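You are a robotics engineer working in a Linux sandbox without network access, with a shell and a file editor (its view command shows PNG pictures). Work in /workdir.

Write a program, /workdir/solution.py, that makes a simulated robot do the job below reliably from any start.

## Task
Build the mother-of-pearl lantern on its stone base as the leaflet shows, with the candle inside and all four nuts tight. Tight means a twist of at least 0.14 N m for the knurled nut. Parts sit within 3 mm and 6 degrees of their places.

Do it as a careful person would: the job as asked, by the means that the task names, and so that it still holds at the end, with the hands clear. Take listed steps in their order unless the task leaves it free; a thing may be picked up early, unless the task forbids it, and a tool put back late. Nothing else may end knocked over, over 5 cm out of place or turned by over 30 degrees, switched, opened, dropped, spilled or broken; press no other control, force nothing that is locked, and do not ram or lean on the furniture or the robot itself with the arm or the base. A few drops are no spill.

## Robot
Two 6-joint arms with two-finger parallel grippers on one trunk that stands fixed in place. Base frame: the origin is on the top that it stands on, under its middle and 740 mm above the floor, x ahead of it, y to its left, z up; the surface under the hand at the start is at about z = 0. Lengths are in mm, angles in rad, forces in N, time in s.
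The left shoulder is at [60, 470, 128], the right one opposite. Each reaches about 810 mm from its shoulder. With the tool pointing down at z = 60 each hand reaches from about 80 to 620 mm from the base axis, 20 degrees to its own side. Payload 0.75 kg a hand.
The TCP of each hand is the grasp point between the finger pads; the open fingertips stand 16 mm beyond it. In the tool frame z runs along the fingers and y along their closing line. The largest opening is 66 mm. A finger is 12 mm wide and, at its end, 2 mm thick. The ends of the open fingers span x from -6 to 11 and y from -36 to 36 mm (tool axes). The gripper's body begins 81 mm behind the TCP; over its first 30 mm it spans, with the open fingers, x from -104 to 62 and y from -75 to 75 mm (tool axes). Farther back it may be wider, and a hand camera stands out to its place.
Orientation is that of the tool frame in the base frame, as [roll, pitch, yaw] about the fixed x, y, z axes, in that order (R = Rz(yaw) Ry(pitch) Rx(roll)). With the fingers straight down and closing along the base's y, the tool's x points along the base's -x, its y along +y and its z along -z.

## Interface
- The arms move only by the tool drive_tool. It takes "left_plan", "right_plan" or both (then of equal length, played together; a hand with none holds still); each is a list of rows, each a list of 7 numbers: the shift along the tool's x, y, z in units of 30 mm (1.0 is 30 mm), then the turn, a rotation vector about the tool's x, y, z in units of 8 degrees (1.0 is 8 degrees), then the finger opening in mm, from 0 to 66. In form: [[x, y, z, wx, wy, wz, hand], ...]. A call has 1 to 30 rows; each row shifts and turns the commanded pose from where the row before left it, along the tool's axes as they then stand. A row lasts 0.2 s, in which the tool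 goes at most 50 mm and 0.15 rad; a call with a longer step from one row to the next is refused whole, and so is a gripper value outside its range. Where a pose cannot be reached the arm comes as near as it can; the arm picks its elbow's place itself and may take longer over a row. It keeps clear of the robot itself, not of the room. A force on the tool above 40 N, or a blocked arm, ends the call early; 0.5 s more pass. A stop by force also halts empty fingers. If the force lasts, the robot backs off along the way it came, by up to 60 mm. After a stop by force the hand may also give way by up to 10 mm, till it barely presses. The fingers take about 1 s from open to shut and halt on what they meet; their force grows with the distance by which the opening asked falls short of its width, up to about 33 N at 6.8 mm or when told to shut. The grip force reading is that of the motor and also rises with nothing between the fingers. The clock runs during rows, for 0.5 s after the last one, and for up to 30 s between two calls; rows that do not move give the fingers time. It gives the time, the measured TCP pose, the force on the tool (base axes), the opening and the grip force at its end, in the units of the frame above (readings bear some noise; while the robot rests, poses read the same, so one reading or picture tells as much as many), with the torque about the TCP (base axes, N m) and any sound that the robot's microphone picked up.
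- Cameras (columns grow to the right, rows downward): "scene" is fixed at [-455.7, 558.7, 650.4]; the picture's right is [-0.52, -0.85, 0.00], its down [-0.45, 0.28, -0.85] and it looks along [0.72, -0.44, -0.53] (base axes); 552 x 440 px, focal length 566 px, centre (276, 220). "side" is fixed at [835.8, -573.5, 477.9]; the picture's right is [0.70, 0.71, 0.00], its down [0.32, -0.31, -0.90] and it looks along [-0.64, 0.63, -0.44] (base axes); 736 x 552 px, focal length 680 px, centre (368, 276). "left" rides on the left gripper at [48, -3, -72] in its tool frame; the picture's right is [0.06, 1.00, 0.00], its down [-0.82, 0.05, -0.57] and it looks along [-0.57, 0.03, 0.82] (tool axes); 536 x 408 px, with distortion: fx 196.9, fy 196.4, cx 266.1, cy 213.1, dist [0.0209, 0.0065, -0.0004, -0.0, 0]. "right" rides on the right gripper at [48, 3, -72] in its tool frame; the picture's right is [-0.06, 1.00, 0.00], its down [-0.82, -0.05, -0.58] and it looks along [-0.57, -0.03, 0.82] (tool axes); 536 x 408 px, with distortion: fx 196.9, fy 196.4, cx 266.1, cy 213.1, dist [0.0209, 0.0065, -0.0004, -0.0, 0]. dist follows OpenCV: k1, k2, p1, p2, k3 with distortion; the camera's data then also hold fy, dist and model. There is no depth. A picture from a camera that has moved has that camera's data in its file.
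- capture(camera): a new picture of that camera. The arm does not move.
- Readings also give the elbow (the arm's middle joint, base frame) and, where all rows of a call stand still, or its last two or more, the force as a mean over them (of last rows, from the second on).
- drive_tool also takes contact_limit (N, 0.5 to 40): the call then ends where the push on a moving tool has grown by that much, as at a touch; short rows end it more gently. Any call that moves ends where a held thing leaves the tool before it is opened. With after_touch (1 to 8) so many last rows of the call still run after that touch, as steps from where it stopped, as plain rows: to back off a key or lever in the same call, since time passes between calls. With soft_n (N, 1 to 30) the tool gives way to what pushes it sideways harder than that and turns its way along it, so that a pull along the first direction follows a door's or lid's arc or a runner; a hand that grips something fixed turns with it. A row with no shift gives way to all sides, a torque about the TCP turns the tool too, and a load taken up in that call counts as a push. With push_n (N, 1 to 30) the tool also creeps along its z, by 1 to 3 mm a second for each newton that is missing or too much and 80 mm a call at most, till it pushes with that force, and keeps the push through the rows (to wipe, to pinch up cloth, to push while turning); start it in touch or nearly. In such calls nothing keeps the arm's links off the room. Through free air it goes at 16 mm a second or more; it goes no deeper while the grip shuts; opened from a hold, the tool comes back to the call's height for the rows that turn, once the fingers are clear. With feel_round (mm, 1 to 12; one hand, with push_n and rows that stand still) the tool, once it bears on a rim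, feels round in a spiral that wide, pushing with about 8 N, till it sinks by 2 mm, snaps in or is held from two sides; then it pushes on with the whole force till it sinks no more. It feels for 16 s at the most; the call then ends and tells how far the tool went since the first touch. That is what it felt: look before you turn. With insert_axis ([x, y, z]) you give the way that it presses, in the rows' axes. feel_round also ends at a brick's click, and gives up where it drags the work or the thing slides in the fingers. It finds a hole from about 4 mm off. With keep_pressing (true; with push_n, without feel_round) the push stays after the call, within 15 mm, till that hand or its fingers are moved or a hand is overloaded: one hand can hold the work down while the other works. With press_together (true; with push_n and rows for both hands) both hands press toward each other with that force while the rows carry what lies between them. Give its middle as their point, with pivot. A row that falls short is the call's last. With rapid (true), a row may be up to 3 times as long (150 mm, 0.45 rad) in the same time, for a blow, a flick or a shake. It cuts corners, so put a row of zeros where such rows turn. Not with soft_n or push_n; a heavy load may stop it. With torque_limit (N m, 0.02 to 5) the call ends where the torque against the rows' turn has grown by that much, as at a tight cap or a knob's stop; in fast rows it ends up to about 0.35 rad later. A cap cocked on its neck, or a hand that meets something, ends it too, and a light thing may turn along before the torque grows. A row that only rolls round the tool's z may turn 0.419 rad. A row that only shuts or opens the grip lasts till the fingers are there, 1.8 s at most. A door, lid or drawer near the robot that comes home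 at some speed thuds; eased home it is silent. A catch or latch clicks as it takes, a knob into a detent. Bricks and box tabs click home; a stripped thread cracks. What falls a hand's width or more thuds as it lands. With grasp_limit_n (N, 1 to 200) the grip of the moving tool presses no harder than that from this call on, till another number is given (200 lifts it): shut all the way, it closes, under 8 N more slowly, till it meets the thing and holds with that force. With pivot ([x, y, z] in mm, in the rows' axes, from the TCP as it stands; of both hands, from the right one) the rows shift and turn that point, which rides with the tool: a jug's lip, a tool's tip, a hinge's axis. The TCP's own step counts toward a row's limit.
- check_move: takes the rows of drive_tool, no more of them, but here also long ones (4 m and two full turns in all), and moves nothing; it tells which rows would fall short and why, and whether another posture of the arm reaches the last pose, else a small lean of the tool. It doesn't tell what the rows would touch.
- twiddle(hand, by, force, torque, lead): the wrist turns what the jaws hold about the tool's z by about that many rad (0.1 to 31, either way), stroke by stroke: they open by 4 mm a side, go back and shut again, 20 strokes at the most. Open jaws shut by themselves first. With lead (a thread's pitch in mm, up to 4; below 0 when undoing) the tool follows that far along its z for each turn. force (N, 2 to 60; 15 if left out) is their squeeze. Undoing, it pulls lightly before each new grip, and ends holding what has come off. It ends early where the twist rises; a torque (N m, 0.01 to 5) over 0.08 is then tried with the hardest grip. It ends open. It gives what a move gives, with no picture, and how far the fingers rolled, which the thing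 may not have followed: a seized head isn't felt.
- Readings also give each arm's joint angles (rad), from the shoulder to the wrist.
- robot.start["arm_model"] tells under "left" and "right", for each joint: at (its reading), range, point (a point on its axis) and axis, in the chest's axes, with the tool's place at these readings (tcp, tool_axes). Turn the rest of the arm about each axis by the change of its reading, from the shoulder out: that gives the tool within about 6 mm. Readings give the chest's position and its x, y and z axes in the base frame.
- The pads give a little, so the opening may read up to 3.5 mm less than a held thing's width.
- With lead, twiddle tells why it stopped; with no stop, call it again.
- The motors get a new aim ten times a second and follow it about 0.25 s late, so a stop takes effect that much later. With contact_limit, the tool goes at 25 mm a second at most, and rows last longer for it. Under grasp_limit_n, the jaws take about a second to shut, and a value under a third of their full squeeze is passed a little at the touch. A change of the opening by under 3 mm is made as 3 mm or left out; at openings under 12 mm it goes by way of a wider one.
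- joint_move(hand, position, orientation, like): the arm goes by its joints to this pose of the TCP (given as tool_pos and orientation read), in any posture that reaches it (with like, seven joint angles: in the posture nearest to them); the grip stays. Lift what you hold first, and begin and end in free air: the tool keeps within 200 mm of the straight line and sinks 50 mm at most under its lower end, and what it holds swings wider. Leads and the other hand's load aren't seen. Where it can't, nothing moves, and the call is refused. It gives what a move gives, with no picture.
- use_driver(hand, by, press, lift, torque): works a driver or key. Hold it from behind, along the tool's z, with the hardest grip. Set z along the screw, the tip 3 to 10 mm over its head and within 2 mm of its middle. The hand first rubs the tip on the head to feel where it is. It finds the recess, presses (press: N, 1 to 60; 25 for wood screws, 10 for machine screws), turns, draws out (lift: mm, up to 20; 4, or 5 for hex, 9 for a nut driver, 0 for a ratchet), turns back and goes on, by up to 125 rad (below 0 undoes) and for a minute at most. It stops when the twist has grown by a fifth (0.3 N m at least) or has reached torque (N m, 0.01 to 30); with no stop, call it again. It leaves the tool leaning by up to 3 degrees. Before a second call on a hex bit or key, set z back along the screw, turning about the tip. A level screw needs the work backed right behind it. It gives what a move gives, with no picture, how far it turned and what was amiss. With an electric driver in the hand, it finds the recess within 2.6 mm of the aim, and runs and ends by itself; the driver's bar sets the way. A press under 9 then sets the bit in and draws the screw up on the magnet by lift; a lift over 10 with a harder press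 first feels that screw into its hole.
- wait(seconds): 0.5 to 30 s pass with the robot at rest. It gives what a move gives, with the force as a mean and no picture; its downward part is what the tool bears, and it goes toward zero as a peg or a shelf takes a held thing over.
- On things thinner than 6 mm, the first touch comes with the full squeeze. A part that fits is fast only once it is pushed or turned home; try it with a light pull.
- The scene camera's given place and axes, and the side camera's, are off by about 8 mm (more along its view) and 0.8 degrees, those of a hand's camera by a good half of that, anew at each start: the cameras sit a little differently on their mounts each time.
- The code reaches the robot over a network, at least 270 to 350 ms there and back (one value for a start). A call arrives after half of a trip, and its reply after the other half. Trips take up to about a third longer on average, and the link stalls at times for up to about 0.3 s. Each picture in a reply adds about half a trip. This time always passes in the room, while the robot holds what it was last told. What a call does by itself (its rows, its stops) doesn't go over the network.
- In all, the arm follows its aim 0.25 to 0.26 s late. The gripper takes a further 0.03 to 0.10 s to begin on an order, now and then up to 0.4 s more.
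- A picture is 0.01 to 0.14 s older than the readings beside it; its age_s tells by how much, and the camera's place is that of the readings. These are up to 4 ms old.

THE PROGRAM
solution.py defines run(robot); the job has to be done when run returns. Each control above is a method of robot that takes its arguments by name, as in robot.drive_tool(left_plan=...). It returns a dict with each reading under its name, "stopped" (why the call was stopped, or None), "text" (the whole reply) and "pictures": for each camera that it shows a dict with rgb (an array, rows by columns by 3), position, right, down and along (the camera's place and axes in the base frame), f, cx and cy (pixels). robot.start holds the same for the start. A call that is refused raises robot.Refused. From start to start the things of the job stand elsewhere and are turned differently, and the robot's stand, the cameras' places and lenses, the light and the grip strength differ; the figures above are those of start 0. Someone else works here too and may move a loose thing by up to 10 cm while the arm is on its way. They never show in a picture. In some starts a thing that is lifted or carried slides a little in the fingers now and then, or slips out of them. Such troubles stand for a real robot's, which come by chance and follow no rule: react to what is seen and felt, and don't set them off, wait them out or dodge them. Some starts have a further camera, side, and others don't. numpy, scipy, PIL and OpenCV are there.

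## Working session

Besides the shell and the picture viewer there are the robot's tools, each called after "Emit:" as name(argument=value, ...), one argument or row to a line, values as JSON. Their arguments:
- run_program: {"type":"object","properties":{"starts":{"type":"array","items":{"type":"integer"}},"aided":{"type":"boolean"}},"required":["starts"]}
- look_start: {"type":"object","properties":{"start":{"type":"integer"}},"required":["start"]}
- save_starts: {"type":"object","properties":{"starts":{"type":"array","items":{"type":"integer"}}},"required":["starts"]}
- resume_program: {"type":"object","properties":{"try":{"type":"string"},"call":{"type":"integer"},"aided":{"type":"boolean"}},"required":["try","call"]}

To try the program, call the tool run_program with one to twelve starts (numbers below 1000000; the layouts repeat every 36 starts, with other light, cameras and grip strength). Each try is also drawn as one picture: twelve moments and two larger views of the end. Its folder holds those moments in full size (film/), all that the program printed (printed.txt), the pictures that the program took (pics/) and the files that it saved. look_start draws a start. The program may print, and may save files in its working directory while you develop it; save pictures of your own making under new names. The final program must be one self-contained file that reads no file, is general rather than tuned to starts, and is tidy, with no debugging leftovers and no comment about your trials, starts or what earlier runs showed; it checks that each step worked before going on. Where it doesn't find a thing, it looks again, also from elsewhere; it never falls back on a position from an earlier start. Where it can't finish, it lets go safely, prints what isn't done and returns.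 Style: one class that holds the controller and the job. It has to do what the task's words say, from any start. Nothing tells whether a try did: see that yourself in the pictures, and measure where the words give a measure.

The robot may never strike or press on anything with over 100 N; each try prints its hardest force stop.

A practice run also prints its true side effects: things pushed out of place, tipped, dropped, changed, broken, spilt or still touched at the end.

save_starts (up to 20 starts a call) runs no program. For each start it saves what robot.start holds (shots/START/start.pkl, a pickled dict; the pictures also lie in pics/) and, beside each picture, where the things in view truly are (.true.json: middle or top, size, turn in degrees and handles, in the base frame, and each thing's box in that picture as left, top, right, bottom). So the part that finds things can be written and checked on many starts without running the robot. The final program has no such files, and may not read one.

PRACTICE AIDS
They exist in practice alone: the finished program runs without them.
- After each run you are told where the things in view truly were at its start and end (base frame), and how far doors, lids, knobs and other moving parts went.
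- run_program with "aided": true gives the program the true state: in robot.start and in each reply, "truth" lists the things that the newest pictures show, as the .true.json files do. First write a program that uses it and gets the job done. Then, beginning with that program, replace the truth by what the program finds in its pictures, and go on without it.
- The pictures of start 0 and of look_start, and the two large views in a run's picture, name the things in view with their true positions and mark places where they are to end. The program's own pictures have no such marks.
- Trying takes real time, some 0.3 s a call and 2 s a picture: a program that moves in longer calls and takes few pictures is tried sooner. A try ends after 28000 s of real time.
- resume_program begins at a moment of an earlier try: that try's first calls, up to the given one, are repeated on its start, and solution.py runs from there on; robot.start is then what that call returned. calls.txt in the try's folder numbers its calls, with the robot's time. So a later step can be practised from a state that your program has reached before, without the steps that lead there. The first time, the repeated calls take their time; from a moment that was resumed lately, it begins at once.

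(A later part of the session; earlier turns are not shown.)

```bash
cd /workdir && cat src/h_handling.py; cat dev.py; cat mk.py; cat lg.sh; cat sub.py
```

```text
    # ---- handling

    def confirm(self, view, part):
        """Checks in a picture that a part, or what it stands in, is where it was, and else finds it again."""
        thing = part.parent or part
        if (thing.share or 0) < 0.3:
            self.lose(thing)
            self.find_again(thing, [view])
            raise Trouble(f"the {thing.kind} was not where it had been")

    def withdraw(self, arm, height):
        """Lifts the hand straight up to a height."""
        self.glide(arm, shift(z=max(height - self.pose(arm)[2, 3], 0)) @ self.pose(arm), 7)

    def take(self, hold):
        """Grips a part and lifts it clear."""
        arm, part, grasp = hold.arm, hold.station.part, hold.grasp

        def tool(rise=0.0):
            return shift(z=rise) @ self.pose(part) @ hold.like @ grasp.tool

        self.call_on(arm)
        self.travel(arm, tool(hold.station.rise), grasp.opening)
        self.confirm(self.look(arm), part)
        arm.clear_above = tool(hold.station.rise)[2, 3]
        if part.parent is self.base:
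            self.glide(arm, tool(hold.station.rise - 15))
            self.look(arm)
        for _ in range(3):
            self.glide(arm, tool())
            self.look(arm)
            miss = step_of(inv(tool()) @ self.pose(arm))
            self.note("take miss", miss[:3].round(1), (miss[3:] / DEG).round(1), "share %.2f" % (part.share or 0))  # DEV
            if (abs(miss[:3]) < [1.8, 1.3, 1.8]).all():
                break
        self.set_grip(arm, 0)
        self.note("gripped %.1f of %.1f" % (arm.opening, grasp.width), self.reading[arm.side + "_finger_force"])  # DEV
        if not -2.5 < arm.opening - grasp.width < 1.5:
            self.set_grip(arm, grasp.opening)
            self.lose(part)
            raise Trouble(f"the fingers did not get the {part.kind}")
        arm.held, part.width, part.seat = part, arm.opening, None
        part.handled += 1
        held = self.pose(arm) @ motion(-miss * [1, 0, 1, 0, 1, 0]) @ inv(grasp.tool)
        self.locate(part, arm, held, [1, 0.4, 1, 0.7, 1.5, 0.7], self.pose(arm))
        self.withdraw(arm, arm.clear_above)
        self.look(arm)
        self.note("held", self.show(part.local @ grasp.tool), "share %.2f" % (part.share or 0))  # DEV

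    def held_as_is(self, arm):
        """The hold that a hand has on its part."""
        part = arm.held
        return Record(arm=arm, cost=0, grasp=Record(tool=inv(part.local), width=part.width, opening=part.width + 14, cost=0))

    def leave(self, hold):
        """Lowers the held part to its place and lets go of it."""
        arm, station = hold.arm, hold.station
        part, gate = arm.held, station.gate
        foot = part.form.corners[part.form.corners[:, 2] < 0.1]

        def goal():
            return self.place_of(station) @ hold.like

        def tool(height):
            return shift(z=height) @ goal() @ inv(grip)

        def miss():
            return inv(goal()) @ self.pose(part)

        def sink(height, wiggle=0.0, **options):
            """Gives how high the part's foot then is."""
            if wiggle:
                self.wiggle(arm, tool(height), wiggle, 1.5 * DEG)
            else:
                self.glide(arm, tool(height), **options)
            for eye in eyes:
                self.look(eye)
            self.note("  wiggle" if wiggle else "  to", "%.1f:" % height, self.show(miss()), "share %.2f" % (part.share or 0), self.show(grip @ inv(part.local)))  # DEV
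            return carry(miss(), foot)[:, 2].max()

        def enter(depth, limit, wiggle):
            return sink(depth, stride=4, learn=False) < limit or sink(depth, wiggle) < limit

        grip = part.local
        if part.kind == "nut":
            self.wind_back(hold)
        self.call_on(arm)
        self.travel(arm, tool(station.rise))
        arm.clear_above = tool(station.rise)[2, 3]
        eyes = [arm] + (self.watch(arm, station.rise) if part.kind in PLATES and station.parent is self.base else [])
        for eye in eyes:
            self.look(eye)
        end = hold.drop or -2
        for attempt in range(3):
            if norm(step_of(inv(hold.grasp.tool) @ inv(part.local)) * [1, 1, 1, 60, 60, 60]) > 4:
                raise Trouble(f"the {part.kind} has slid in the fingers")
            for _ in range(3):
                grip = part.local
                sink(gate + 5)
                if norm(miss()[:2, 3]) < 1.2 or not gate:
                    break
            if not gate:
                sink(-1.5, stride=3, learn=False)
                break
            if part.kind == "nut":
                enter(gate - 4.5, gate - 0.7, 1.5 + attempt / 2)
                if self.catch_thread(arm, goal()):
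                    break
            else:
                steps = [(depth, depth + slack, wiggle) for depth, slack, wiggle in ((gate - 5, 3, 2.5 + attempt), (gate - 17, 5, 2))
                         if depth > end + 4]
                if all(enter(*step) for step in steps + [(end, end + 4, 1.5 if steps else 2.5 + attempt)]):
                    break
                if hold.drop and miss()[2, 3] < 30:
                    break
            sink(gate + 8)
        else:
            part.regrip = True
            raise Trouble(f"the {part.kind} does not go in")
        arm.held, part.seat, part.gate, part.regrip = None, station.seat, gate, False
        self.set_grip(arm, min(part.width + (10 if gate else 30), 66))
        if part.kind == "nut" and gate:
            part.slack = True
            self.locate(part, self.base, self.place_of(station) @ shift(z=THREAD), [0.3, 0.3, 1, 0.5, 0.5, 0])
        elif gate:
            self.locate(part, station.parent, goal(), [0.7, 0.7, 0.5 + hold.drop / 2, 0.5, 0.5, 1])
        else:
            self.stand(part, goal(), 1.5, 1.5)
        self.withdraw(arm, arm.clear_above)
        for eye in eyes:
            self.look(eye)
            self.note("left", self.show(miss()), "share %.2f" % (part.share or 0))  # DEV

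    def put_down(self, arm):
        """Lowers the held part to a free spot of the table just as it hangs, and lets go."""
        part = arm.held
        low = carry(self.pose(part), part.form.corners)[:, 2].min()
        start, world = shift(z=-low) @ self.pose(arm), self.obstacles(part)
        hand, outward = self.hand(arm, part.width + 20, part), chain(arm.side, arm.joints)[1][:3, 0]
        for reach, turn in itertools.product((0, -60, -120, -180, 60), np.arange(0, 90, 6) * DEG * -np.sign(arm.joints[0])):
            swing = shift(*SHOULDERS[arm.side]) @ spin(2, turn) @ shift(*reach * outward - SHOULDERS[arm.side])
            joints = self.joints_to(arm, swing @ start)
            if np.minimum(joints - JOINT_LOW, JOINT_HIGH - joints).min() > 0 and clearance(hand, swing @ start, world, 20) >= 20:
                self.travel(arm, shift(z=40) @ swing @ start)
                arm.clear_above = self.pose(arm)[2, 3] + 40
                self.glide(arm, swing @ start, 4, learn=False)
                self.set_grip(arm, min(part.width + 20, 66))
                arm.held = None
                self.lose(part)
                return self.clear_hands()
        raise Trouble(f"there is no room to set the {part.kind} down")

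    # ---- screwing

    def wind_back(self, hold):
        """Turns a hold about the nut's axis to where the wrist begins a stroke."""
        wrist = self.joints_to(hold.arm, self.place_of(hold.station) @ hold.like @ hold.grasp.tool)[5]
        hold.like = hold.like @ spin(2, wrist + STROKE)

    def roll(self, arm, wrist, stride=0.2, **limits):
        """Turns the wrist alone to an angle; gives whether that was stopped."""
        count = int(abs(wrist - arm.aim[5]) / stride) + 1
        rows = [[0.0] * 5 + [float(wrist - arm.aim[5]) / count / (8 * DEG), arm.grip]] * count
        arm.aim = np.r_[arm.aim[:5], wrist]
        stopped = any(self.order("drive_tool", arm, **{arm.side + "_plan": rows[first:first + 30]}, **limits)
                      for first in range(0, count, 30))
        self.note("  roll %.2f -> %.3f" % (wrist, arm.joints[5]), arm.opening, self.reading[arm.side + "_ft_force"], "twist %.2f" % self.twist(arm), "STOP" * stopped)  # DEV
        if stopped:
            self.take_over(arm, arm.joints)
        self.check_hold(arm)
        return stopped

    def twist(self, arm):
        """The torque that opposes screwing in."""
        return -chain(arm.side, arm.joints)[6][:3, 2] @ self.reading[arm.side + "_torque"]

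    def catch_thread(self, arm, seat):
        """Gives the nut on its rod a first stroke and tries it with a light pull; turns back if it is not fast."""
        if not self.roll(arm, STROKE, torque_limit=0.15):
            grip = arm.held.local
            self.glide(arm, shift(z=7) @ self.pose(arm), 3, learn=False)
            self.look(arm)
            self.relax(arm)
            self.note("  pulled", self.show(inv(seat) @ self.pose(arm) @ grip))  # DEV
            offset = (self.pose(arm) @ grip - seat)[:3, 3]
            if offset[2] < THREAD + 3 and norm(offset[:2]) < 4.5:
                return True
        self.roll(arm, -STROKE)
        return False

    def firm_up(self, arm):
        """Turns the wrist on in small steps, till the twist is ample or the pads slip; gives whether the nut is tight."""
        twists = []
        while len(twists) < 14 and arm.aim[5] < JOINT_HIGH[5]:
            self.roll(arm, arm.aim[5] + 0.025)
            twists.append(self.twist(arm))
            if len(twists) > 2 and np.mean(twists[-3:]) > AMPLE_TWIST:
                return True
        return len(twists) > 4 and np.mean(twists[-5:]) > LEAST_TWIST

    def screw_down(self, nut):
        """Turns a nut down its rod, stroke by stroke, until it is tight."""
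        stations = [station for station in self.free_seats(nut, self.obstacles(nut)) if station.seat == nut.seat]
        hold = min((hold for station in stations for hold in self.holds_at(station)), key=lambda hold: hold.cost, default=None)
        if not hold:
            raise Trouble("no hand gets at a nut on its rod")
        self.wind_back(hold)
        arm, seat = hold.arm, hold.station.local

        def height():
            return nut.local[2, 3] - seat[2, 3]

        def tool(rise=0.0):
            knurl = self.pose(self.base) @ shift(*nut.local[:3, 3]) @ shift(z=KNURL + rise)
            return knurl @ hold.like @ shift(z=-KNURL) @ hold.grasp.tool

        self.call_on(arm)
        self.travel(arm, tool(25), hold.grasp.opening)
        arm.clear_above = tool(25)[2, 3]
        self.look(arm)
        for _ in range(12):
            for _ in range(4):
                miss = step_of(inv(tool()) @ self.pose(arm))
                self.note("  nut at %.1f" % height(), "share %.2f" % (nut.share or 0), miss[:3].round(1), "base", self.show(self.base.local))  # DEV
                if norm(miss[:2]) < 1.8 and abs(miss[2] + 0.5) < 3.2:
                    break
                self.glide(arm, tool(), 5)
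                self.look(arm)
            self.relax(arm)
            self.set_grip(arm, 0)
            if abs(arm.opening - nut.width) > 2.5:
                self.set_grip(arm, hold.grasp.opening)
                raise Trouble("the fingers did not get the nut on its rod")
            tight = self.roll(arm, STROKE, 0.2 if height() > 1.6 else 0.07, torque_limit=0.12) and self.firm_up(arm)
            sunk = max(height() - PITCH * (arm.joints[5] + STROKE) / (2 * np.pi), 0)
            self.set_grip(arm, hold.grasp.opening)
            self.locate(nut, self.base, self.pose(self.base) @ seat @ shift(z=sunk), [0.3, 0.3, 0.5, 0.5, 0.5, 0])
            self.roll(arm, -STROKE)
            self.look(arm)
            if tight and height() < 2:
                nut.slack = False
                self.note("  tight at %.1f" % height(), "base", self.show(self.base.local))  # DEV
                return self.withdraw(arm, arm.clear_above)
        raise Trouble("a nut does not come tight")

    # ---- the job

    def start(self):
        """Finds all things and marks the small parts that have to be moved aside before the lantern bars the way."""
        for arm in self.arms.values():
            self.take_over(arm, raised(arm.side, arm.joints, max(280 - self.pose(arm)[2, 3], 5)))
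        self.survey()
        for _ in range(2):
            if len(self.known()) < len(self.bodies):
                self.survey(again=True)
        self.make_room()

    def make_room(self):
        for part in self.all("nut") + self.all("cowl"):
            if part.local is not None and self.base.local is not None:
                holds = self.holds_at(self.station(part, None, part.local, self.crowded(part)))
                part.regrip = all(hold.cost > 1.5 for hold in holds)

    def undone(self):
        return [part for kind in PARTS for part in self.all(kind) if part.seat is None or part.slack]

    def pending(self):
        """The parts that the next step is about."""
        undone = self.undone()
        urgent = [part for part in undone if part.regrip or part.slack]
        return urgent[:1] or [part for part in undone if part.kind == undone[0].kind]

    def clear_hands(self):
        """Lifts a hand that was left among the things."""
        for arm in self.arms.values():
            height, arm.clear_above = arm.clear_above, 0.0
            if height > self.pose(arm)[2, 3] + 6:
                self.withdraw(arm, height)

    def advance(self, loose):
        """Takes the next step with some loose parts of one kind."""
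        self.clear_hands()
        if self.base.local is None:
            return self.find_again(self.base)
        for arm in self.arms.values():
            if arm.held:
                move = self.plan(arm.held, [self.held_as_is(arm)])
                if move: self.describe(move.leave)  # DEV
                return self.leave(move.leave) if move else self.put_down(arm)
        if loose[0].slack:
            return self.screw_down(loose[0])
        lost = [part for part in loose if part not in self.known()]
        if lost:
            return self.find_again(lost[0].parent or lost[0])
        move = self.next_take(loose)
        if not move:
            raise Trouble(f"no hand can bring a {loose[0].kind} to its place")
        self.describe(move.take)  # DEV
        return self.take(move.take)

    def build(self):
        """Works through the leaflet's steps for as long as that gets it on."""
        fewest, patience = len(self.undone()), PATIENCE
        while self.undone() and patience > 0:
            self.checkpoint(None)  # DEV
            try:
                self.advance(self.pending())
                patience -= 1
            except Trouble as trouble:
                self.note("TROUBLE", trouble)  # DEV
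                print(f"Setback: {trouble}.")
                patience -= 3
            if len(self.undone()) < fewest:
                fewest, patience = len(self.undone()), PATIENCE

    def finish(self):
        """Sets down what is still held, parks the hands and tells what is not done."""
        for arm in self.arms.values():
            for step in (self.clear_hands, lambda: arm.held and self.put_down(arm), lambda: self.park(arm)):
                try:
                    step()
                except Trouble as trouble:
                    print(f"Setback: {trouble}.")
        undone = [part.kind + " (not tight)" * part.slack for part in self.undone()]
        print("Not in place: " + ", ".join(undone) + "." if undone else "The lantern is built and its nuts are tight.")


def run(robot):
    builder = LanternBuilder(robot)
    builder.start()
    builder.build()
    builder.finish()


# ---- development only ----
import pickle as _pickle, time as _time, os as _os, traceback as _tb
np.set_printoptions(suppress=True, linewidth=200, precision=2)
class _Recorder:
    def __init__(self, robot):
        self._r = robot; self.Refused = robot.Refused; self.start = robot.start; self.calls = []; self.n0 = 0
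    def __getattr__(self, name):
        def call(**kw):
            try:
                out = getattr(self._r, name)(**kw)
            except self.Refused as e:
                self.calls.append((name, kw, 'REFUSED ' + str(e))); raise
            slim = dict(out); slim['pictures'] = {c: {k: v for k, v in p.items() if k != 'rgb'} for c, p in out.get('pictures', {}).items()}
            self.calls.append((name, kw, slim))
            return out
        return call
_moves = []
def _n(s): return s.robot.n0 + len(s.robot.calls)
def _note(s, *a): print('%4d' % _n(s), *a, flush=True)
def _trace(s, view, bodies, edges, match, share):
    if not hasattr(view, 'marks'): view.marks = {}
    view.marks[getattr(bodies[0], 'name', 'f')] = (edges.places, match.support, share)
def _keep(s, view):
    im = cv2.resize(np.clip(view.rgb[:, :, ::-1], 0, 255).astype(np.uint8), None, fx=2, fy=2, interpolation=cv2.INTER_CUBIC)
    for places, support, share in getattr(view, 'marks', {}).values():
        for (u, v), g in zip(places, support):
            col = (255, 0, 255) if share < 0.25 else (0, 255, 0) if g > 0.3 else (0, 200, 255) if g > 0.1 else (0, 0, 255)
            cv2.circle(im, (int(((u + .5) * 2 - .5) * 16), int(((v + .5) * 2 - .5) * 16)), 18, col, -1, cv2.LINE_AA, 4)
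    cv2.imwrite('o%04d.jpg' % _n(s), im, [cv2.IMWRITE_JPEG_QUALITY, 80])
def _tally(s, arm, start, path, learn):
    _moves.append(dict(n=_n(s), side=arm.side, start=start, path=np.array(path), end=arm.joints, aim=arm.aim, way=arm.way, leads=arm.leads.copy(), learn=learn, held=arm.held and arm.held.kind))
def _show(s, T):
    d = step_of(T); return '(%.1f %.1f %.1f | %.1f %.1f %.1f)' % (*d[:3], *(d[3:] / DEG))
def _describe(s, h):
    s.note('LEAVE' if h.arm.held else 'TAKE', (h.arm.held or h.station.part).name, h.arm.side, 'tilt %.0f' % np.degrees(np.arctan2(h.grasp.tool[0, 2], -h.grasp.tool[2, 2])),
           '%s seat %s q %s cost %.1f drop %d' % (s.place_of(h.station)[:3, 3].round(), h.station.seat, s.joints_to(h.arm, s.place_of(h.station) @ h.like @ h.grasp.tool).round(2), h.cost, h.drop))
def _checkpoint(s, kind):
    d = {k: v for k, v in s.__dict__.items() if k != 'robot'}
    _pickle.dump(d, open('ck%04d.pkl' % _n(s), 'wb'))
for _k, _v in dict(note=_note, trace=_trace, keep=_keep, tally=_tally, show=_show, describe=_describe, checkpoint=_checkpoint).items(): setattr(LanternBuilder, _k, _v)
def _resume(robot, path):
    s = LanternBuilder.__new__(LanternBuilder); s.__dict__.update(_pickle.load(open(path, 'rb'))); s.robot = robot
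    robot.n0 = int(path[-8:-4])
    for b in s.bodies: b.form = SHAPES[b.kind]; b.__dict__.setdefault('slack', False)
    return s
_run = run
def main(robot): _run(robot)
def run(robot):
    rec = _Recorder(robot)
    try:
        main(rec)
    except Exception:
        print(_tb.format_exc()[-400:])
    finally:
        _pickle.dump((robot.start, rec.calls), open('calls.pkl', 'wb')); _pickle.dump(_moves, open('moves.pkl', 'wb'))
        print('calls', len(rec.calls), 'cpu %.0f' % _time.process_time(), ' ' * 1500)
"""mk.py [dev|final] [extra file]: joins src/*.py into solution.py"""
import sys,glob,re
mode=sys.argv[1] if len(sys.argv)>1 else 'dev'
src=''.join(open(f).read() for f in sorted(glob.glob('/workdir/src/[a-z]_*.py')))
if mode=='final':
    src=''.join(l for l in src.splitlines(True) if not l.rstrip().endswith('# DEV'))
    open('/workdir/solution.py','w').write(src)
else:
    open('/workdir/core.py','w').write(src)
    if mode=='dev':
        extra=''.join(open(f).read() for f in sys.argv[2:])
        open('/workdir/solution.py','w').write(src+open('/workdir/dev.py').read()+extra)
#!/bin/bash
# lg.sh run from to [width]
grep -v "^Setback" runs/$1/printed.txt | awk -v a=$2 -v b=$3 '$1+0>=a && $1+0<=b' | grep -v "roll -2.70" | cut -c1-${4:-125}
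def sub(f,a,b):
    f=f if '/' in f or f.endswith('.py') else __import__('glob').glob(f'/workdir/src/{f}_*.py')[0]
    s=open(f).read(); assert s.count(a)==1,(f,s.count(a),a); open(f,'w').write(s.replace(a,b))
```

```bash
cd /workdir && ls runs | tail -20; ./lg.sh 018_start39 1 420 170 | grep -v "take miss\|  to " | head -120
```

```text
015_start10
015_start12
015_start15
015_start18
015_start2
015_start7
016_start7
017_start7
018_start36
018_start39
018_start40
018_start41
018_start42
018_start44
018_start45
018_start47
018_start48
018_start49
018_start51
018_start58
  54 discover base 1 [ 326. -103.    0.] worth 0.55 [0.64, 0.51, 0.44, 0.54, 0.54, 0.67, 0.62, 0.63, 0.64, 0.74, 0.79]
  54 discover leaflet 1 [ 518. -113.    0.] worth 0.48 [0.65, 0.71, 0.62, 0.6, 0.51, 0.58, 0.64, 0.7, 0.55, 0.59, 0.52, 0.59]
  54 discover post rack 1 [260. 187.   0.] worth 0.65 [0.71, 0.58, 0.48, 0.63, 0.76, 0.74, 0.51, 0.77]
  54 discover panel rack 1 [386.  95.   0.] worth 0.75 [0.51, 0.55, 0.57, 0.51, 0.56, 0.56, 0.67, 0.65, 0.68, 0.64, 0.71]
  54 discover pane rack 1 [ 392. -347.    0.] worth 0.87 [0.89, 0.74, 0.57, 0.66, 0.64, 0.73, 0.84, 0.76, 0.86, 0.61, 0.85, 0.83]
  54 discover frame 1 [ 343. -541.   14.] worth 0.73 [0.68, 0.71, 0.46, 0.63, 0.73, 0.7, 0.82, 0.68, 0.67]
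  54 discover cowl 1 [502. 361.   0.] worth 0.82 [0.83, 0.75, 0.78, 0.8, 0.72, 0.7, 0.74, 0.77, 0.78]
  54 discover candle 1 [100. 149.   0.] worth 0.84 [0.72, 0.74, 0.62, 0.7, 0.71, 0.74]
  54 discover cup 1 [ 51. 277.   0.] worth 0.81 [0.73, 0.57, 0.71]
  54 discover nut 1 [  74. -206.    0.] worth 0.54 [1.19, 1.01, 0.8, 1.07, 0.85]
  54 discover nut 2 [ 267. -240.    0.] worth 0.51 [1.07, 0.9, 0.79, 1.0, 1.17, 1.21, 1.16]
  54 discover nut 3 [246.   6.   0.] worth 0.40 [1.12, 0.91, 0.82, 1.01, 0.93, 1.12, 1.22]
  54 discover nut 4 [ 288. -409.    0.] worth 0.36 [1.04, 0.8, 0.86, 0.97, 0.98, 1.11, 1.03]
  54 TAKE cup 1 left tilt 0 [ 50. 277.   0.] seat None q [-1.64 -0.25  2.6   0.04  0.8  -0.07] cost 0.1 drop 0
  62 gripped 44.8 of 46.0 32.8
  64 held (-1.6 -0.0 -0.1 | -0.2 -0.7 -0.0) share 0.55
  64 LEAVE cup 1 left tilt -1 [180.  40.   0.] seat None q [-1.31  0.47  1.61  0.04  1.07 -0.01] cost 0.0 drop 0
  74 left (-0.7 -1.6 0.0 | 0.0 0.0 -0.0) share 0.50
  74 TAKE cup 1 right tilt 0 [178.  40.   0.] seat None q [ 1.34  0.71  1.17  0.02  1.29 -0.04] cost 0.0 drop 0
  84 gripped 44.8 of 46.0 33.2
  86 held (0.2 -0.0 -0.6 | 0.2 -0.4 -0.1) share 0.60
  86 LEAVE cup 1 right tilt -0 [ 333. -101.   30.] seat 0 q [ 0.93  0.46  1.5   0.01  1.21 -0.71] cost 2.0 drop 0
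  96 left (0.7 0.2 0.1 | -0.0 0.0 0.0) share 0.67
  96 TAKE candle 1 left tilt 0 [101. 149.   0.] seat None q [-1.46  0.1   2.13  0.04  0.92  0.11] cost 0.0 drop 0
 107 gripped 34.3 of 36.0 32.9
 109 held (-1.1 0.0 0.1 | 0.0 -0.7 0.0) share 0.45
 109 LEAVE candle 1 left tilt -1 [120. -80.   0.] seat None q [-1.48  0.83  0.91  0.05  1.41  0.09] cost 0.0 drop 0
 119 left (-1.2 -0.6 0.0 | 0.0 0.0 -0.0) share 0.57
 119 TAKE candle 1 right tilt 0 [119. -79.   0.] seat None q [1.41 0.3  1.83 0.01 1.04 0.04] cost 0.0 drop 0
 128 gripped 34.3 of 36.0 33.2
 130 held (-0.8 -0.1 1.1 | 0.1 -0.1 -0.0) share 0.55
 130 LEAVE candle 1 right tilt -0 [ 334. -100.   34.] seat 0 q [ 0.93  0.44  1.48  0.01  1.25 -0.71] cost 0.1 drop 0
 144 left (-0.6 -0.1 -1.0 | 0.1 0.2 -0.1) share 0.67
 144 TAKE post 1 right tilt 24 [270. 102.  12.] seat None q [ 1.15  0.71  0.96  0.22  1.13 -0.6 ] cost 0.1 drop 0
 150 gripped 21.0 of 22.0 33.3
 152 held (-0.8 -0.1 -1.7 | -0.4 -0.2 0.1) share 0.55
 152 LEAVE post 1 right tilt 24 [ 289. -145.   31.] seat 0 q [ 0.82  0.02  1.98  0.38  0.89 -1.02] cost 0.2 drop 0
 170 left (-0.2 0.2 -0.0 | -0.0 0.0 -0.0) share 0.49
 170 TAKE post 2 left tilt 24 [266. 157.  12.] seat None q [-0.88 -0.04  2.12 -0.33  0.76  0.85] cost 0.1 drop 0
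 178 gripped 21.0 of 22.0 32.4
 180 held (-1.2 -0.1 -0.5 | -0.3 -0.2 -0.0) share 0.49
 180 LEAVE post 2 left tilt 24 [288. -57.  31.] seat 3 q [-1.11  0.55  1.19 -0.18  1.04  0.53] cost 0.2 drop 0
 191   wiggle 105.5: (0.5 0.1 103.3 | -0.0 -0.3 0.1) share 0.45 (-0.1 -0.0 0.1 | 0.0 0.5 0.2)
 198 left (-0.2 0.3 -0.1 | -0.1 0.1 -0.0) share 0.45
 198 TAKE post 3 left tilt 36 [260. 210.  12.] seat None q [-0.67 -0.22  2.39 -0.72  0.68  1.36] cost 0.4 drop 0
 206 gripped 21.0 of 22.0 33.1
 208 held (0.6 0.2 -0.3 | 0.5 -0.7 -0.3) share 0.49
 208 LEAVE post 3 left tilt 35 [376. -56.  31.] seat 2 q [-0.94  0.62  1.12 -0.4   0.92  0.81] cost 0.8 drop 0
 224 left (-0.2 0.1 -0.1 | -0.1 -0.1 0.2) share 0.62
 224 TAKE post 4 left tilt 12 [257. 263.  12.] seat None q [-0.73 -0.23  2.28 -0.14  0.95  0.85] cost 0.1 drop 0
 230 gripped 21.3 of 22.0 32.7
 232 held (0.1 -0.1 -0.2 | -0.6 0.6 0.6) share 0.44
 232 LEAVE post 4 left tilt 13 [140.  40.   0.] seat None q [-1.38  0.22  1.77 -0.03  0.94  0.21] cost 0.0 drop 0
 242 left (-0.6 -1.5 0.0 | 0.0 0.0 0.3) share 0.57
 242 TAKE post 4 right tilt 12 [139.  41.   0.] seat None q [ 1.4   0.47  1.37  0.06  1.12 -0.26] cost 0.0 drop 0
 251 gripped 21.0 of 22.0 33.3
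 253 held (-1.0 0.0 -0.5 | 0.4 0.4 0.4) share 0.54
 253 LEAVE post 4 right tilt 12 [ 377. -145.   31.] seat 1 q [ 0.86  0.27  1.58 -0.16  1.17  0.84] cost 0.1 drop 0
 264   wiggle 105.5: (-0.1 -0.2 105.9 | -0.0 0.1 -0.0) share 0.45 (0.1 -0.0 0.1 | -0.2 0.1 0.1)
 271 left (-0.1 0.4 -0.0 | -0.1 0.1 0.1) share 0.54
 271 TAKE panel 1 right tilt 24 [389.  26.   5.] seat None q [ 1.11  0.87  0.85 -0.4   1.31  1.05] cost 3.4 drop 0
 277 gripped 2.8 of 4.0 33.3
 279 held (-3.3 0.1 -2.0 | 0.2 -1.1 -0.1) share 0.40
 288 discover panel 1 [ 659. -496.    0.] worth 0.53 [0.28]
 291 discover panel 1 [ 659. -493.    0.] worth 0.52 [0.28, 0.15]
 291 discover panel 1 [ 660. -493.    0.] worth 0.46 [0.21, 0.22]
 291 discover panel 1 [ 708. -700.    0.] worth 0.39 [0.27, 0.41]
 291 discover panel 1 [ 708. -685.    0.] worth 0.34 [0.24, 0.35]
 291 discover panel 1 [ 708. -685.    0.] worth 0.34 [0.24, 0.35]
 294 discover panel 1 [ 660. -496.    0.] worth 0.56 [0.35, 0.29, 0.25]
 294 discover panel 1 [ 657. -494.    0.] worth 0.52 [0.3, 0.19, 0.33]
 294 discover panel 1 [ 660. -493.    0.] worth 0.46 [0.21, 0.26, 0.29]
 294 discover panel 1 [ 708. -702.    0.] worth 0.38 [0.28, 0.41, 0.1]
 294 discover panel 1 [ 708. -685.    0.] worth 0.35 [0.15, 0.29, 0.11]
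 346 discover panel 1 [571. 559.   0.] worth 0.51 [0.24, 0.21, 0.25, 0.18, 0.22]
 346 discover panel 1 [ 665. -496.    0.] worth 0.51 [0.19, 0.28, 0.04, 0.22]
 346 discover panel 1 [463. 555.   0.] worth 0.50 [0.23, 0.63, 0.12, 0.1, 0.11, 0.75, 0.18]
 346 discover panel 1 [ 665. -500.    0.] worth 0.49 [0.28, 0.31, 0.22, 0.14, 0.2]
 346 discover panel 1 [633. 560.   0.] worth 0.49 [0.18, 0.2, 0.23, 0.18, 0.23]
 346 TROUBLE the panel is not to be seen
 349 discover panel 1 [ 657. -493.    0.] worth 0.52 [0.3]
 349 discover panel 1 [ 664. -493.    0.] worth 0.41 [0.28]
 352 discover panel 1 [ 660. -496.    0.] worth 0.52 [0.32, 0.2]
 352 discover panel 1 [ 660. -493.    0.] worth 0.45 [0.21, 0.28]
 352 discover panel 1 [ 667. -498.    0.] worth 0.41 [0.39, 0.32]
 352 TAKE panel 1 right tilt 24 [ 668. -490.    0.] seat None q [ 0.07  0.86  0.89 -0.36  1.2   1.03] cost 0.2 drop 0
 355 discover panel 1 [ 681. -487.    0.] worth 0.32 [0.35]
 355 TROUBLE the panel was not where it had been
 355 TAKE panel 2 left tilt 24 [385.  73.   5.] seat None q [-1.03  0.52  1.5   0.48  0.96 -1.33] cost 0.3 drop 0
 365 gripped 2.8 of 4.0 33.3
 367 held (-1.9 -0.1 -0.2 | -0.3 -1.6 0.0) share 0.65
 367 LEAVE panel 2 left tilt 22 [385.  74.   5.] seat None q [-1.03  0.52  1.49  0.46  0.98 -1.32] cost 0.3 drop 0
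 383 left (0.2 -0.6 -0.1 | 0.3 0.4 -0.2) share 0.53
 383 TAKE panel 2 left tilt 24 [385.  73.   5.] seat None q [-1.04  0.53  1.48  0.49  0.98 -1.33] cost 0.3 drop 0
 391 gripped 2.8 of 4.0 32.6
 393 held (-0.8 -0.1 -0.2 | -0.2 0.1 0.1) share 0.51
 393 LEAVE panel 2 left tilt 24 [385.  73.   5.] seat None q [-1.04  0.52  1.5   0.5   0.97 -1.35] cost 0.3 drop 0
 405 left (-0.3 -0.6 -0.1 | 0.3 -0.1 -0.0) share 0.57
 405 TAKE panel 2 left tilt 24 [384.  72.   5.] seat None q [-1.04  0.53  1.48  0.5   0.98 -1.34] cost 0.3 drop 0
 411 gripped 2.8 of 4.0 32.8
 413 held (-2.4 -0.1 -0.4 | -0.3 -1.0 -0.0) share 0.68
 413 LEAVE panel 2 left tilt 23 [385.  73.   5.] seat None q [-1.04  0.53  1.49  0.47  0.97 -1.33] cost 0.3 drop 0
```

```bash
cd /workdir && cat lab.py ov.py mkres.py; cat tmp/fake.py; ls runs/018_start39 | head -30
```

```text
import os; os.environ['OPENBLAS_NUM_THREADS']='1'
import sys; sys.path.insert(0,'/workdir')
import types
core=types.ModuleType('core'); sys.modules['core']=core
exec(compile(open('/workdir/core.py').read(),'/workdir/core.py','exec'),core.__dict__); exec(compile(open('/workdir/dev.py').read(),'/workdir/dev.py','exec'),core.__dict__)
from core import *
import time,pickle,glob,json
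from util import *
class Lab(LanternBuilder):
    def __init__(s,start): super().__init__(Record(start=start,n0=0,calls=[]))
    def view(s,side,pic,opening=66):
        arm=s.arms[side]; v=develop(pic); v.arm=arm
        v.joints=joints_for(side,camera_pose(pic)@inv(arm.mount)); v.opening=opening; s.revisit(v); return v
    def keep(s,view): pass
    def checkpoint(s,kind): pass
def overlay(view,scale=2):
    im=cv2.resize(np.clip(view.rgb[:,:,::-1],0,255).astype(np.uint8),None,fx=scale,fy=scale,interpolation=cv2.INTER_CUBIC)
    for places,support,share in getattr(view,'marks',{}).values():
        for (u,v),g in zip(places,support):
            col=(255,0,255) if share<0.25 else (0,255,0) if g>0.3 else (0,200,255) if g>0.1 else (0,0,255)
            cv2.circle(im,(int(((u+.5)*scale-.5)*16),int(((v+.5)*scale-.5)*16)),18,col,-1,cv2.LINE_AA,4)
    return im
def start_of(n): return pickle.load(open(f'/workdir/shots/{n}/start.pkl','rb'))
def truth(n):
    T={}
    for f in glob.glob(f'/workdir/shots/{n%36}/pics/*.true.json'):
        for t in json.load(open(f))['things']: T[(t['name'],*t['centre'])]=t
    return list(T.values())
def picture(cs,n):
    side,p=list(cs[n-1][2]['pictures'].items())[0]; p=dict(p); p['rgb']=cv2.imread(p['file'])[:,:,::-1].copy(); return side,p
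def restore(run,n):
    """the builder as of the last checkpoint before call n"""
    f=[f for f in sorted(glob.glob(f'/workdir/runs/{run}/ck*.pkl')) if int(f[-8:-4])<n][-1]
    L=Lab.__new__(Lab); L.__dict__.update(pickle.load(open(f,'rb'))); L.robot=Record(n0=n,calls=[])
    for b in L.bodies: b.form=SHAPES[b.kind]
    return L
def opening_at(cs,n,side):
    for c in cs[:n][::-1]:
        if isinstance(c[2],dict) and side+'_opening' in c[2]: return c[2][side+'_opening']
    return 66.
"""ov.py run n1 n2 ... [crop=x0,y0,x1,y1] [cols=3] [scale=..]: montage of overlays (or raw pictures with raw=1)"""
import sys,glob; sys.path.insert(0,'/workdir')
from util import *
run=sys.argv[1]; ns=[a for a in sys.argv[2:] if '=' not in a]; o=dict(a.split('=') for a in sys.argv[2:] if '=' in a)
x0,y0,x1,y1=map(int,o.get('crop','0,0,536,408').split(','))
ims=[]
for n in ns:
    if o.get('raw'): im=cv2.resize(cv2.imread(calls(run)[1][int(n)-1][2]['pictures'].popitem()[1]['file']),None,fx=2,fy=2,interpolation=cv2.INTER_CUBIC)
    else: im=cv2.imread(f'/workdir/runs/{run}/o{int(n):04d}.jpg')
    ims.append(im[2*y0:2*y1,2*x0:2*x1])
cols=int(o.get('cols',min(3,len(ims)))); sc=float(o.get('scale',min(1.5,1500/cols/ims[0].shape[1])))
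montage(ims,cols,'/workdir/tmp/a.jpg',ns,sc)
"""mkres.py run call extra.py : solution that resumes from the checkpoint at that call"""
import sys,base64,zlib,os
run,n=sys.argv[1],int(sys.argv[2])
data=base64.b85encode(zlib.compress(open(f'runs/{run}/ck{n:04d}.pkl','rb').read())).decode()
body=open(sys.argv[3]).read() if len(sys.argv)>3 else "def go(s): s.build()\n"
open('tmp/_res.py','w').write(f'''
def main(robot):
    import base64, zlib
    open('ck{n:04d}.pkl','wb').write(zlib.decompress(base64.b85decode({data!r})))
    go(_resume(robot,'ck{n:04d}.pkl'))
'''+body)
os.system('python mk.py dev tmp/_res.py')
import sys; sys.path[:0]=['/workdir']
from lab import *
class Fake(Lab):
    def follow(s,arm,path,opening=None,learn=True):
        arm.joints=path[-1]; arm.opening=arm.opening if opening is None else opening; s.rows+=len(path)
    def set_grip(s,arm,o): arm.opening=o or s.width; s.reading={arm.side+'_finger_force':0}
    def look(s,arm):
        for b in s.bodies: b.share=0.7
    def restate(s,arm): pass
    def catch_thread(s,arm,seat): arm.joints=np.r_[arm.joints[:5],2.7]; return True
    def roll(s,arm,w,*a,**k): arm.joints=np.r_[arm.joints[:5],w]; return w>0
    def firm_up(s,arm):
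        for n in s.all("nut"):
            if n.slack: n.local=PARTS["nut"].seats[n.seat]
        return True
    def take(s,h): s.width=h.grasp.width; super().take(h)
    def note(s,*a):
        if a[0] in('TAKE','LEAVE','TROUBLE'):
            s.moves_+=1
            if a[0]=='TROUBLE': pickle.dump({k:v for k,v in s.__dict__.items() if k!='robot'},open('/workdir/tmp/stuck%s.pkl'%s.key,'wb')); raise SystemError(a[1])
            if s.verbose: print(*a)
            elif a[0]=='LEAVE' and a[1].startswith('nut') and s.key=='x': print(*a)
            elif a[0]=='LEAVE': s.log.append(a[1][:5].strip()+a[2][0].upper()+a[3][5:]+('' if 'seat None' not in a[4] else '*')+('' if a[4].endswith('drop 0') else 'd'+a[4].split()[-1]))
def sim(lay,verbose,key):
    L=Fake(start_of(0)); L.key=key; L.verbose=verbose; L.rows=L.moves_=0; L.log=[]
    for b in L.bodies:
        if b.name in lay: b.local=lay[b.name]
    for a in L.arms.values(): a.joints=joints_for(a.side,outward_pose(a.side,*PARKED))
    t=time.time()
    try: L.make_room(); L.build(); r='ok'
    except (RuntimeError,SystemError) as e: r=str(e)
    return '%s moves %d rows %d %.0fs\n   '%(r,L.moves_,L.rows,time.time()-t)+' '.join(L.log)
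if __name__=='__main__':
    lays=pickle.load(open('/workdir/tmp/layouts.pkl','rb'))
    for k,lay in lays.items():
        if len(sys.argv)==1 or k.split('start')[1] in sys.argv[1:]: print(k,lay['base 1'][:2,3].round(),sim(lay,len(sys.argv)==2,k.split('start')[1]),flush=True)
calls.pkl
calls.txt
ck0054.pkl
ck0064.pkl
ck0074.pkl
ck0086.pkl
ck0096.pkl
ck0109.pkl
ck0119.pkl
ck0130.pkl
ck0144.pkl
ck0152.pkl
ck0170.pkl
ck0180.pkl
ck0198.pkl
ck0208.pkl
ck0224.pkl
ck0232.pkl
ck0242.pkl
ck0253.pkl
ck0271.pkl
ck0279.pkl
ck0285.pkl
ck0346.pkl
ck0352.pkl
ck0355.pkl
ck0367.pkl
ck0383.pkl
ck0393.pkl
ck0405.pkl
```

```bash
cd /workdir && for s in 36 39 40 41 42 44 45 47 48 49 51 58; do echo "== $s $(grep -m1 'discover base' runs/018_start$s/printed.txt | cut -c22-45)"; grep "LEAVE pan" runs/018_start$s/printed.txt | grep -v "seat None" | awk '{$1=$1};1' | sed 's/LEAVE //; s/q \[[^]]*\]//; s/\[[^]]*\]//' | cut -c1-70 | head -12; done 2>&1 | head -130
```

```text
== 36 [332.   2.   0.] worth 0
270 panel 4 left tilt -0  seat 1  cost 3.9 drop 10
304 panel 3 left tilt -6  seat 0  cost 4.2 drop 6
339 panel 2 left tilt 12  seat 3  cost 5.0 drop 8
456 panel 1 right tilt -0  seat 2  cost 3.8 drop 10
496 pane 1 right tilt 11  seat 1  cost 0.0 drop 0
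530 pane 2 right tilt 12  seat 2  cost 0.2 drop 0
569 pane 3 right tilt 23  seat 3  cost 0.1 drop 0
604 pane 4 right tilt 36  seat 0  cost 0.4 drop 0
== 39 [ 326. -103.    0.] wort
473 panel 2 left tilt 23  seat 1  cost 8.1 drop 16
== 40 [ 318. -124.    0.] wort
421 panel 4 left tilt 24  seat 1  cost 7.8 drop 16
519 panel 1 right tilt -5  seat 0  cost 4.0 drop 6
591 panel 3 right tilt -7  seat 2  cost 4.4 drop 6
666 panel 2 right tilt -7  seat 3  cost 5.1 drop 6
704 pane 1 right tilt 11  seat 1  cost 0.1 drop 0
736 pane 2 right tilt 15  seat 3  cost 0.1 drop 0
765 pane 2 right tilt 13  seat 3  cost 0.1 drop 0
805 pane 3 right tilt 13  seat 2  cost 0.1 drop 0
861 pane 4 right tilt 13  seat 0  cost 0.2 drop 0
== 41 [343.   1.   0.] worth 0
289 panel 1 left tilt -7  seat 0  cost 4.6 drop 8
321 panel 2 left tilt -0  seat 1  cost 3.9 drop 10
355 panel 3 left tilt 12  seat 3  cost 5.0 drop 8
489 panel 4 right tilt -0  seat 2  cost 4.1 drop 12
524 pane 1 right tilt 11  seat 1  cost 0.0 drop 0
531 pane 1 right tilt 11  seat 1  cost 0.0 drop 0
568 pane 2 right tilt 12  seat 2  cost 0.2 drop 0
609 pane 3 right tilt 23  seat 3  cost 0.1 drop 0
641 pane 4 right tilt 35  seat 0  cost 0.4 drop 0
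== 42 [282. -50.   0.] worth 0
262 panel 1 left tilt -1  seat 0  cost 3.9 drop 10
294 panel 2 left tilt -6  seat 1  cost 5.0 drop 4
433 panel 3 right tilt -6  seat 3  cost 4.3 drop 6
502 panel 4 right tilt -7  seat 2  cost 4.4 drop 6
534 pane 1 right tilt 11  seat 1  cost 0.0 drop 0
541 pane 1 right tilt 11  seat 1  cost 0.0 drop 0
584 pane 2 right tilt 11  seat 3  cost 0.1 drop 0
618 pane 3 right tilt 12  seat 2  cost 0.2 drop 0
650 pane 4 right tilt 12  seat 0  cost 0.2 drop 0
== 44 [347. -21.   0.] worth 0
301 panel 1 left tilt 13  seat 1  cost 5.0 drop 8
338 panel 4 left tilt -6  seat 0  cost 4.2 drop 6
374 panel 3 left tilt 13  seat 3  cost 5.9 drop 10
447 panel 2 right tilt 1  seat 2  cost 4.0 drop 10
483 pane 1 right tilt 13  seat 1  cost 0.0 drop 0
543 pane 2 right tilt 11  seat 2  cost 0.2 drop 0
578 pane 3 right tilt 23  seat 3  cost 0.1 drop 0
616 pane 4 right tilt 35  seat 0  cost 0.6 drop 0
== 45 [332. -61.   0.] worth 0
297 panel 4 left tilt -7  seat 0  cost 4.8 drop 6
349 panel 3 left tilt 13  seat 1  cost 5.5 drop 10
426 panel 1 right tilt -5  seat 2  cost 4.0 drop 4
494 panel 2 right tilt -7  seat 3  cost 5.1 drop 6
533 pane 1 right tilt 13  seat 1  cost 0.0 drop 0
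565 pane 2 right tilt 11  seat 3  cost 0.1 drop 0
618 pane 3 right tilt 11  seat 2  cost 0.1 drop 0
651 pane 4 right tilt 35  seat 0  cost 0.4 drop 0
== 47 [277. -39.   0.] worth 0
266 panel 4 left tilt -6  seat 0  cost 4.5 drop 4
299 panel 3 left tilt -6  seat 1  cost 4.7 drop 4
460 panel 1 right tilt -6  seat 3  cost 4.0 drop 4
532 panel 2 right tilt -6  seat 2  cost 4.2 drop 6
564 pane 1 right tilt 12  seat 1  cost 0.0 drop 0
601 pane 2 right tilt 13  seat 3  cost 0.1 drop 0
635 pane 3 right tilt 12  seat 2  cost 0.2 drop 0
667 pane 4 right tilt 12  seat 0  cost 0.2 drop 0
== 48 [321.  88.   0.] worth 0
213 panel 4 left tilt -7  seat 1  cost 4.0 drop 4
248 panel 3 left tilt -6  seat 3  cost 3.7 drop 4
289 panel 2 left tilt -6  seat 2  cost 3.7 drop 4
325 panel 1 left tilt -7  seat 0  cost 4.6 drop 6
357 pane 2 right tilt 23  seat 1  cost 1.8 drop 0
391 pane 1 left tilt 12  seat 3  cost 0.1 drop 0
414 pane 1 left tilt 12  seat 3  cost 0.1 drop 0
455 pane 3 right tilt 35  seat 2  cost 1.8 drop 0
517 pane 4 left tilt 35  seat 0  cost 0.4 drop 0
== 49 [326.   7.   0.] worth 0
298 panel 4 left tilt -6  seat 0  cost 3.8 drop 4
331 panel 3 left tilt -0  seat 1  cost 3.9 drop 10
365 panel 2 left tilt 11  seat 3  cost 5.6 drop 6
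697 panel 1 right tilt -0  seat 2  cost 4.3 drop 10
731 pane 1 right tilt 13  seat 1  cost 0.0 drop 0
765 pane 2 right tilt 12  seat 2  cost 0.2 drop 0
800 pane 3 right tilt 12  seat 3  cost 0.9 drop 0
834 pane 4 right tilt 36  seat 0  cost 0.3 drop 0
== 51 [325.  -3.   0.] worth 0
209 panel 4 left tilt 1  seat 1  cost 4.3 drop 12
249 panel 3 left tilt -6  seat 0  cost 3.7 drop 4
282 panel 2 left tilt 11  seat 3  cost 8.2 drop 30
352 panel 1 right tilt -1  seat 2  cost 4.4 drop 10
387 pane 1 right tilt 12  seat 1  cost 0.0 drop 0
421 pane 2 right tilt 12  seat 2  cost 0.1 drop 0
456 pane 3 right tilt 24  seat 3  cost 0.1 drop 0
488 pane 4 right tilt 35  seat 0  cost 0.4 drop 0
== 58 [332. -47.   0.] worth 0
301 panel 4 left tilt -6  seat 0  cost 5.3 drop 2
344 panel 3 left tilt 13  seat 1  cost 5.4 drop 10
383 panel 2 left tilt 23  seat 3  cost 8.0 drop 14
458 panel 1 right tilt -6  seat 2  cost 4.2 drop 6
491 pane 1 right tilt 13  seat 1  cost 0.0 drop 0
523 pane 2 right tilt 13  seat 3  cost 0.1 drop 0
554 pane 2 right tilt 11  seat 3  cost 0.1 drop 0
562 pane 2 right tilt 15  seat 3  cost 0.1 drop 0
602 pane 3 right tilt 13  seat 2  cost 0.2 drop 0
634 pane 4 right tilt 12  seat 0  cost 0.2 drop 0
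```

```bash
cd /workdir && ./lg.sh 018_start39 420 2000 170 | grep -v "take miss\|  to \|discover\|gripped" | head -90
```

```text
 425 left (0.0 -0.1 -0.2 | 0.1 0.3 0.4) share 0.53
 425 TAKE panel 2 left tilt 24 [385.  73.   5.] seat None q [-1.04  0.53  1.48  0.49  0.98 -1.34] cost 0.3 drop 0
 433 held (-0.1 -0.1 -1.2 | -0.5 0.3 0.0) share 0.66
 433 LEAVE panel 2 left tilt 24 [385.  73.   5.] seat None q [-1.04  0.52  1.5   0.5   0.96 -1.35] cost 0.3 drop 0
 445 left (-0.5 -0.7 -0.1 | 0.3 -0.1 0.0) share 0.59
 445 TAKE panel 2 left tilt 24 [385.  72.   5.] seat None q [-1.04  0.53  1.48  0.5   0.98 -1.35] cost 0.3 drop 0
 453 held (-1.0 -0.1 -0.1 | -0.2 -0.6 -0.1) share 0.67
 453 LEAVE panel 2 left tilt 23 [385.  73.   5.] seat None q [-1.04  0.53  1.49  0.48  0.98 -1.34] cost 0.3 drop 0
 465 left (-0.0 -0.5 -0.1 | 0.4 0.4 -0.0) share 0.56
 465 TAKE panel 2 left tilt 24 [385.  73.   5.] seat None q [-1.04  0.53  1.48  0.49  0.99 -1.34] cost 0.3 drop 0
 473 held (0.4 -0.0 -1.3 | -0.1 -1.1 0.1) share 0.46
 473 LEAVE panel 2 left tilt 23 [ 289. -100.   36.] seat 1 q [-1.16  0.76  0.96 -0.15  1.06  0.47] cost 8.1 drop 16
 494   wiggle 16.0: (2.0 1.0 29.8 | 1.3 -0.3 0.0) share 0.27 (0.5 0.2 -0.7 | 0.5 -0.9 -0.2)
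 497 left (0.0 0.0 -0.7 | -0.0 -0.0 0.0) share 0.62
 498 left (0.0 0.1 0.2 | 0.2 -0.1 0.1) share 0.27
 498 TAKE panel 1 right tilt 24 [ 680. -484.    0.] seat None q [ 0.08  0.95  0.7  -0.37  1.32  1.07] cost 0.6 drop 0
 511 TROUBLE the panel was not where it had been
 511 TAKE panel 3 left tilt 36 [381. 119.   5.] seat None q [-1.07  0.4   1.79  0.84  0.83 -1.66] cost 0.5 drop 0
 521 held (-1.0 -0.2 -0.6 | -0.1 -0.7 0.0) share 0.66
 521 LEAVE panel 3 left tilt 35 [ 289. -100.   76.] seat None q [-1.12  0.6   1.18 -0.32  0.83  0.61] cost 2.2 drop 0
 543   wiggle -2.0: (0.2 0.6 2.6 | 1.5 1.1 -0.4) share 0.53 (1.3 -0.2 1.9 | 1.0 -1.1 -1.0)
 564   wiggle -2.0: (-0.9 0.7 2.4 | 0.7 1.5 0.1) share 0.58 (1.3 -0.0 1.5 | 0.3 -2.1 -0.3)
 582   wiggle -2.0: (-0.5 0.3 2.4 | 1.0 1.4 -0.2) share 0.55 (0.9 -0.0 1.1 | 0.4 -1.7 -0.6)
 585 TROUBLE the panel does not go in
 586 LEAVE panel 3 left tilt 37 [ 289. -100.   76.] seat None q [-1.11  0.59  1.21 -0.37  0.8   0.67] cost 2.5 drop 0
 611   wiggle -2.0: (0.1 1.0 2.4 | 0.7 1.5 0.2) share 0.52 (1.2 -0.1 1.0 | 0.4 -1.7 -0.3)
 629   wiggle -2.0: (-0.1 -0.1 3.0 | 0.4 0.8 -0.0) share 0.55 (0.8 -0.2 1.1 | 0.4 -1.3 -0.3)
 647   wiggle -2.0: (-0.3 0.7 2.4 | 0.4 1.3 0.1) share 0.56 (0.6 -0.1 0.9 | 0.2 -1.7 -0.4)
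 650 TROUBLE the panel does not go in
 651 LEAVE panel 3 left tilt 37 [ 289. -100.   76.] seat None q [-1.11  0.59  1.22 -0.37  0.8   0.67] cost 2.4 drop 0
 682   wiggle -2.0: (0.1 0.6 2.4 | 0.8 1.3 0.2) share 0.54 (0.9 -0.0 1.4 | 0.5 -1.5 -0.4)
 703   wiggle -2.0: (-0.4 0.6 2.6 | 0.6 1.2 -0.1) share 0.56 (1.1 -0.1 0.9 | 0.2 -1.7 -0.4)
 721   wiggle -2.0: (0.2 1.3 2.6 | 0.3 1.4 0.3) share 0.56 (1.1 -0.1 1.3 | 0.1 -1.8 -0.3)
 724 TROUBLE the panel does not go in
 725 LEAVE panel 3 left tilt 37 [289. -99.  76.] seat None q [-1.11  0.59  1.22 -0.39  0.8   0.69] cost 2.4 drop 0
 750   wiggle -2.0: (0.2 1.1 2.7 | 0.5 0.8 0.2) share 0.54 (1.2 0.0 1.5 | 0.2 -1.1 -0.2)
 768   wiggle -2.0: (-0.2 0.4 2.8 | 0.8 0.7 0.2) share 0.52 (0.7 -0.1 1.0 | 0.5 -1.4 -0.4)
 786   wiggle -2.0: (-0.2 1.2 2.9 | 0.9 0.8 0.1) share 0.53 (0.5 -0.0 1.0 | 0.4 -1.3 -0.6)
 789 TROUBLE the panel does not go in
 790 LEAVE panel 3 left tilt 37 [288. -99.  76.] seat None q [-1.11  0.59  1.23 -0.39  0.79  0.7 ] cost 2.5 drop 0
 815   wiggle -2.0: (-1.3 0.6 3.1 | 0.5 1.8 0.3) share 0.54 (1.2 -0.1 1.7 | 0.3 -1.8 -0.3)
 833   wiggle -2.0: (-0.7 0.1 2.8 | 0.6 1.4 0.0) share 0.54 (0.7 -0.1 1.2 | 0.3 -1.8 -0.5)
 851   wiggle -2.0: (0.1 0.3 2.5 | 0.9 1.5 -0.1) share 0.53 (1.1 -0.1 0.5 | 0.5 -1.9 -0.6)
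 854 TROUBLE the panel does not go in
 855 LEAVE panel 3 left tilt 38 [288. -98.  76.] seat None q [-1.11  0.58  1.24 -0.4   0.78  0.71] cost 2.4 drop 0
 880   wiggle -2.0: (-0.0 0.3 3.1 | 0.7 1.2 0.2) share 0.54 (1.2 -0.1 1.1 | 0.3 -1.7 -0.2)
 904   wiggle -2.0: (-0.7 0.1 3.4 | 0.8 1.0 0.1) share 0.53 (0.6 -0.1 1.3 | 0.5 -1.5 -0.4)
 922   wiggle -2.0: (-0.2 0.3 2.9 | 0.4 1.0 -0.0) share 0.54 (0.4 -0.1 1.1 | 0.2 -1.5 -0.5)
 925 TROUBLE the panel does not go in
 926 LEAVE panel 3 left tilt 37 [288. -98.  76.] seat None q [-1.11  0.58  1.23 -0.4   0.79  0.72] cost 2.5 drop 0
 951   wiggle -2.0: (-1.5 0.7 3.6 | 0.6 1.6 0.1) share 0.53 (0.6 -0.0 2.0 | 0.3 -2.1 -0.3)
 969   wiggle -2.0: (-0.9 0.4 2.7 | 0.8 1.1 -0.0) share 0.43 (0.4 -0.2 1.2 | 0.5 -1.4 -0.6)
 987   wiggle -2.0: (-0.2 0.4 2.7 | 0.3 1.3 0.3) share 0.46 (-0.7 -0.1 -1.3 | 0.2 -1.8 -0.1)
 990 TROUBLE the panel does not go in
```

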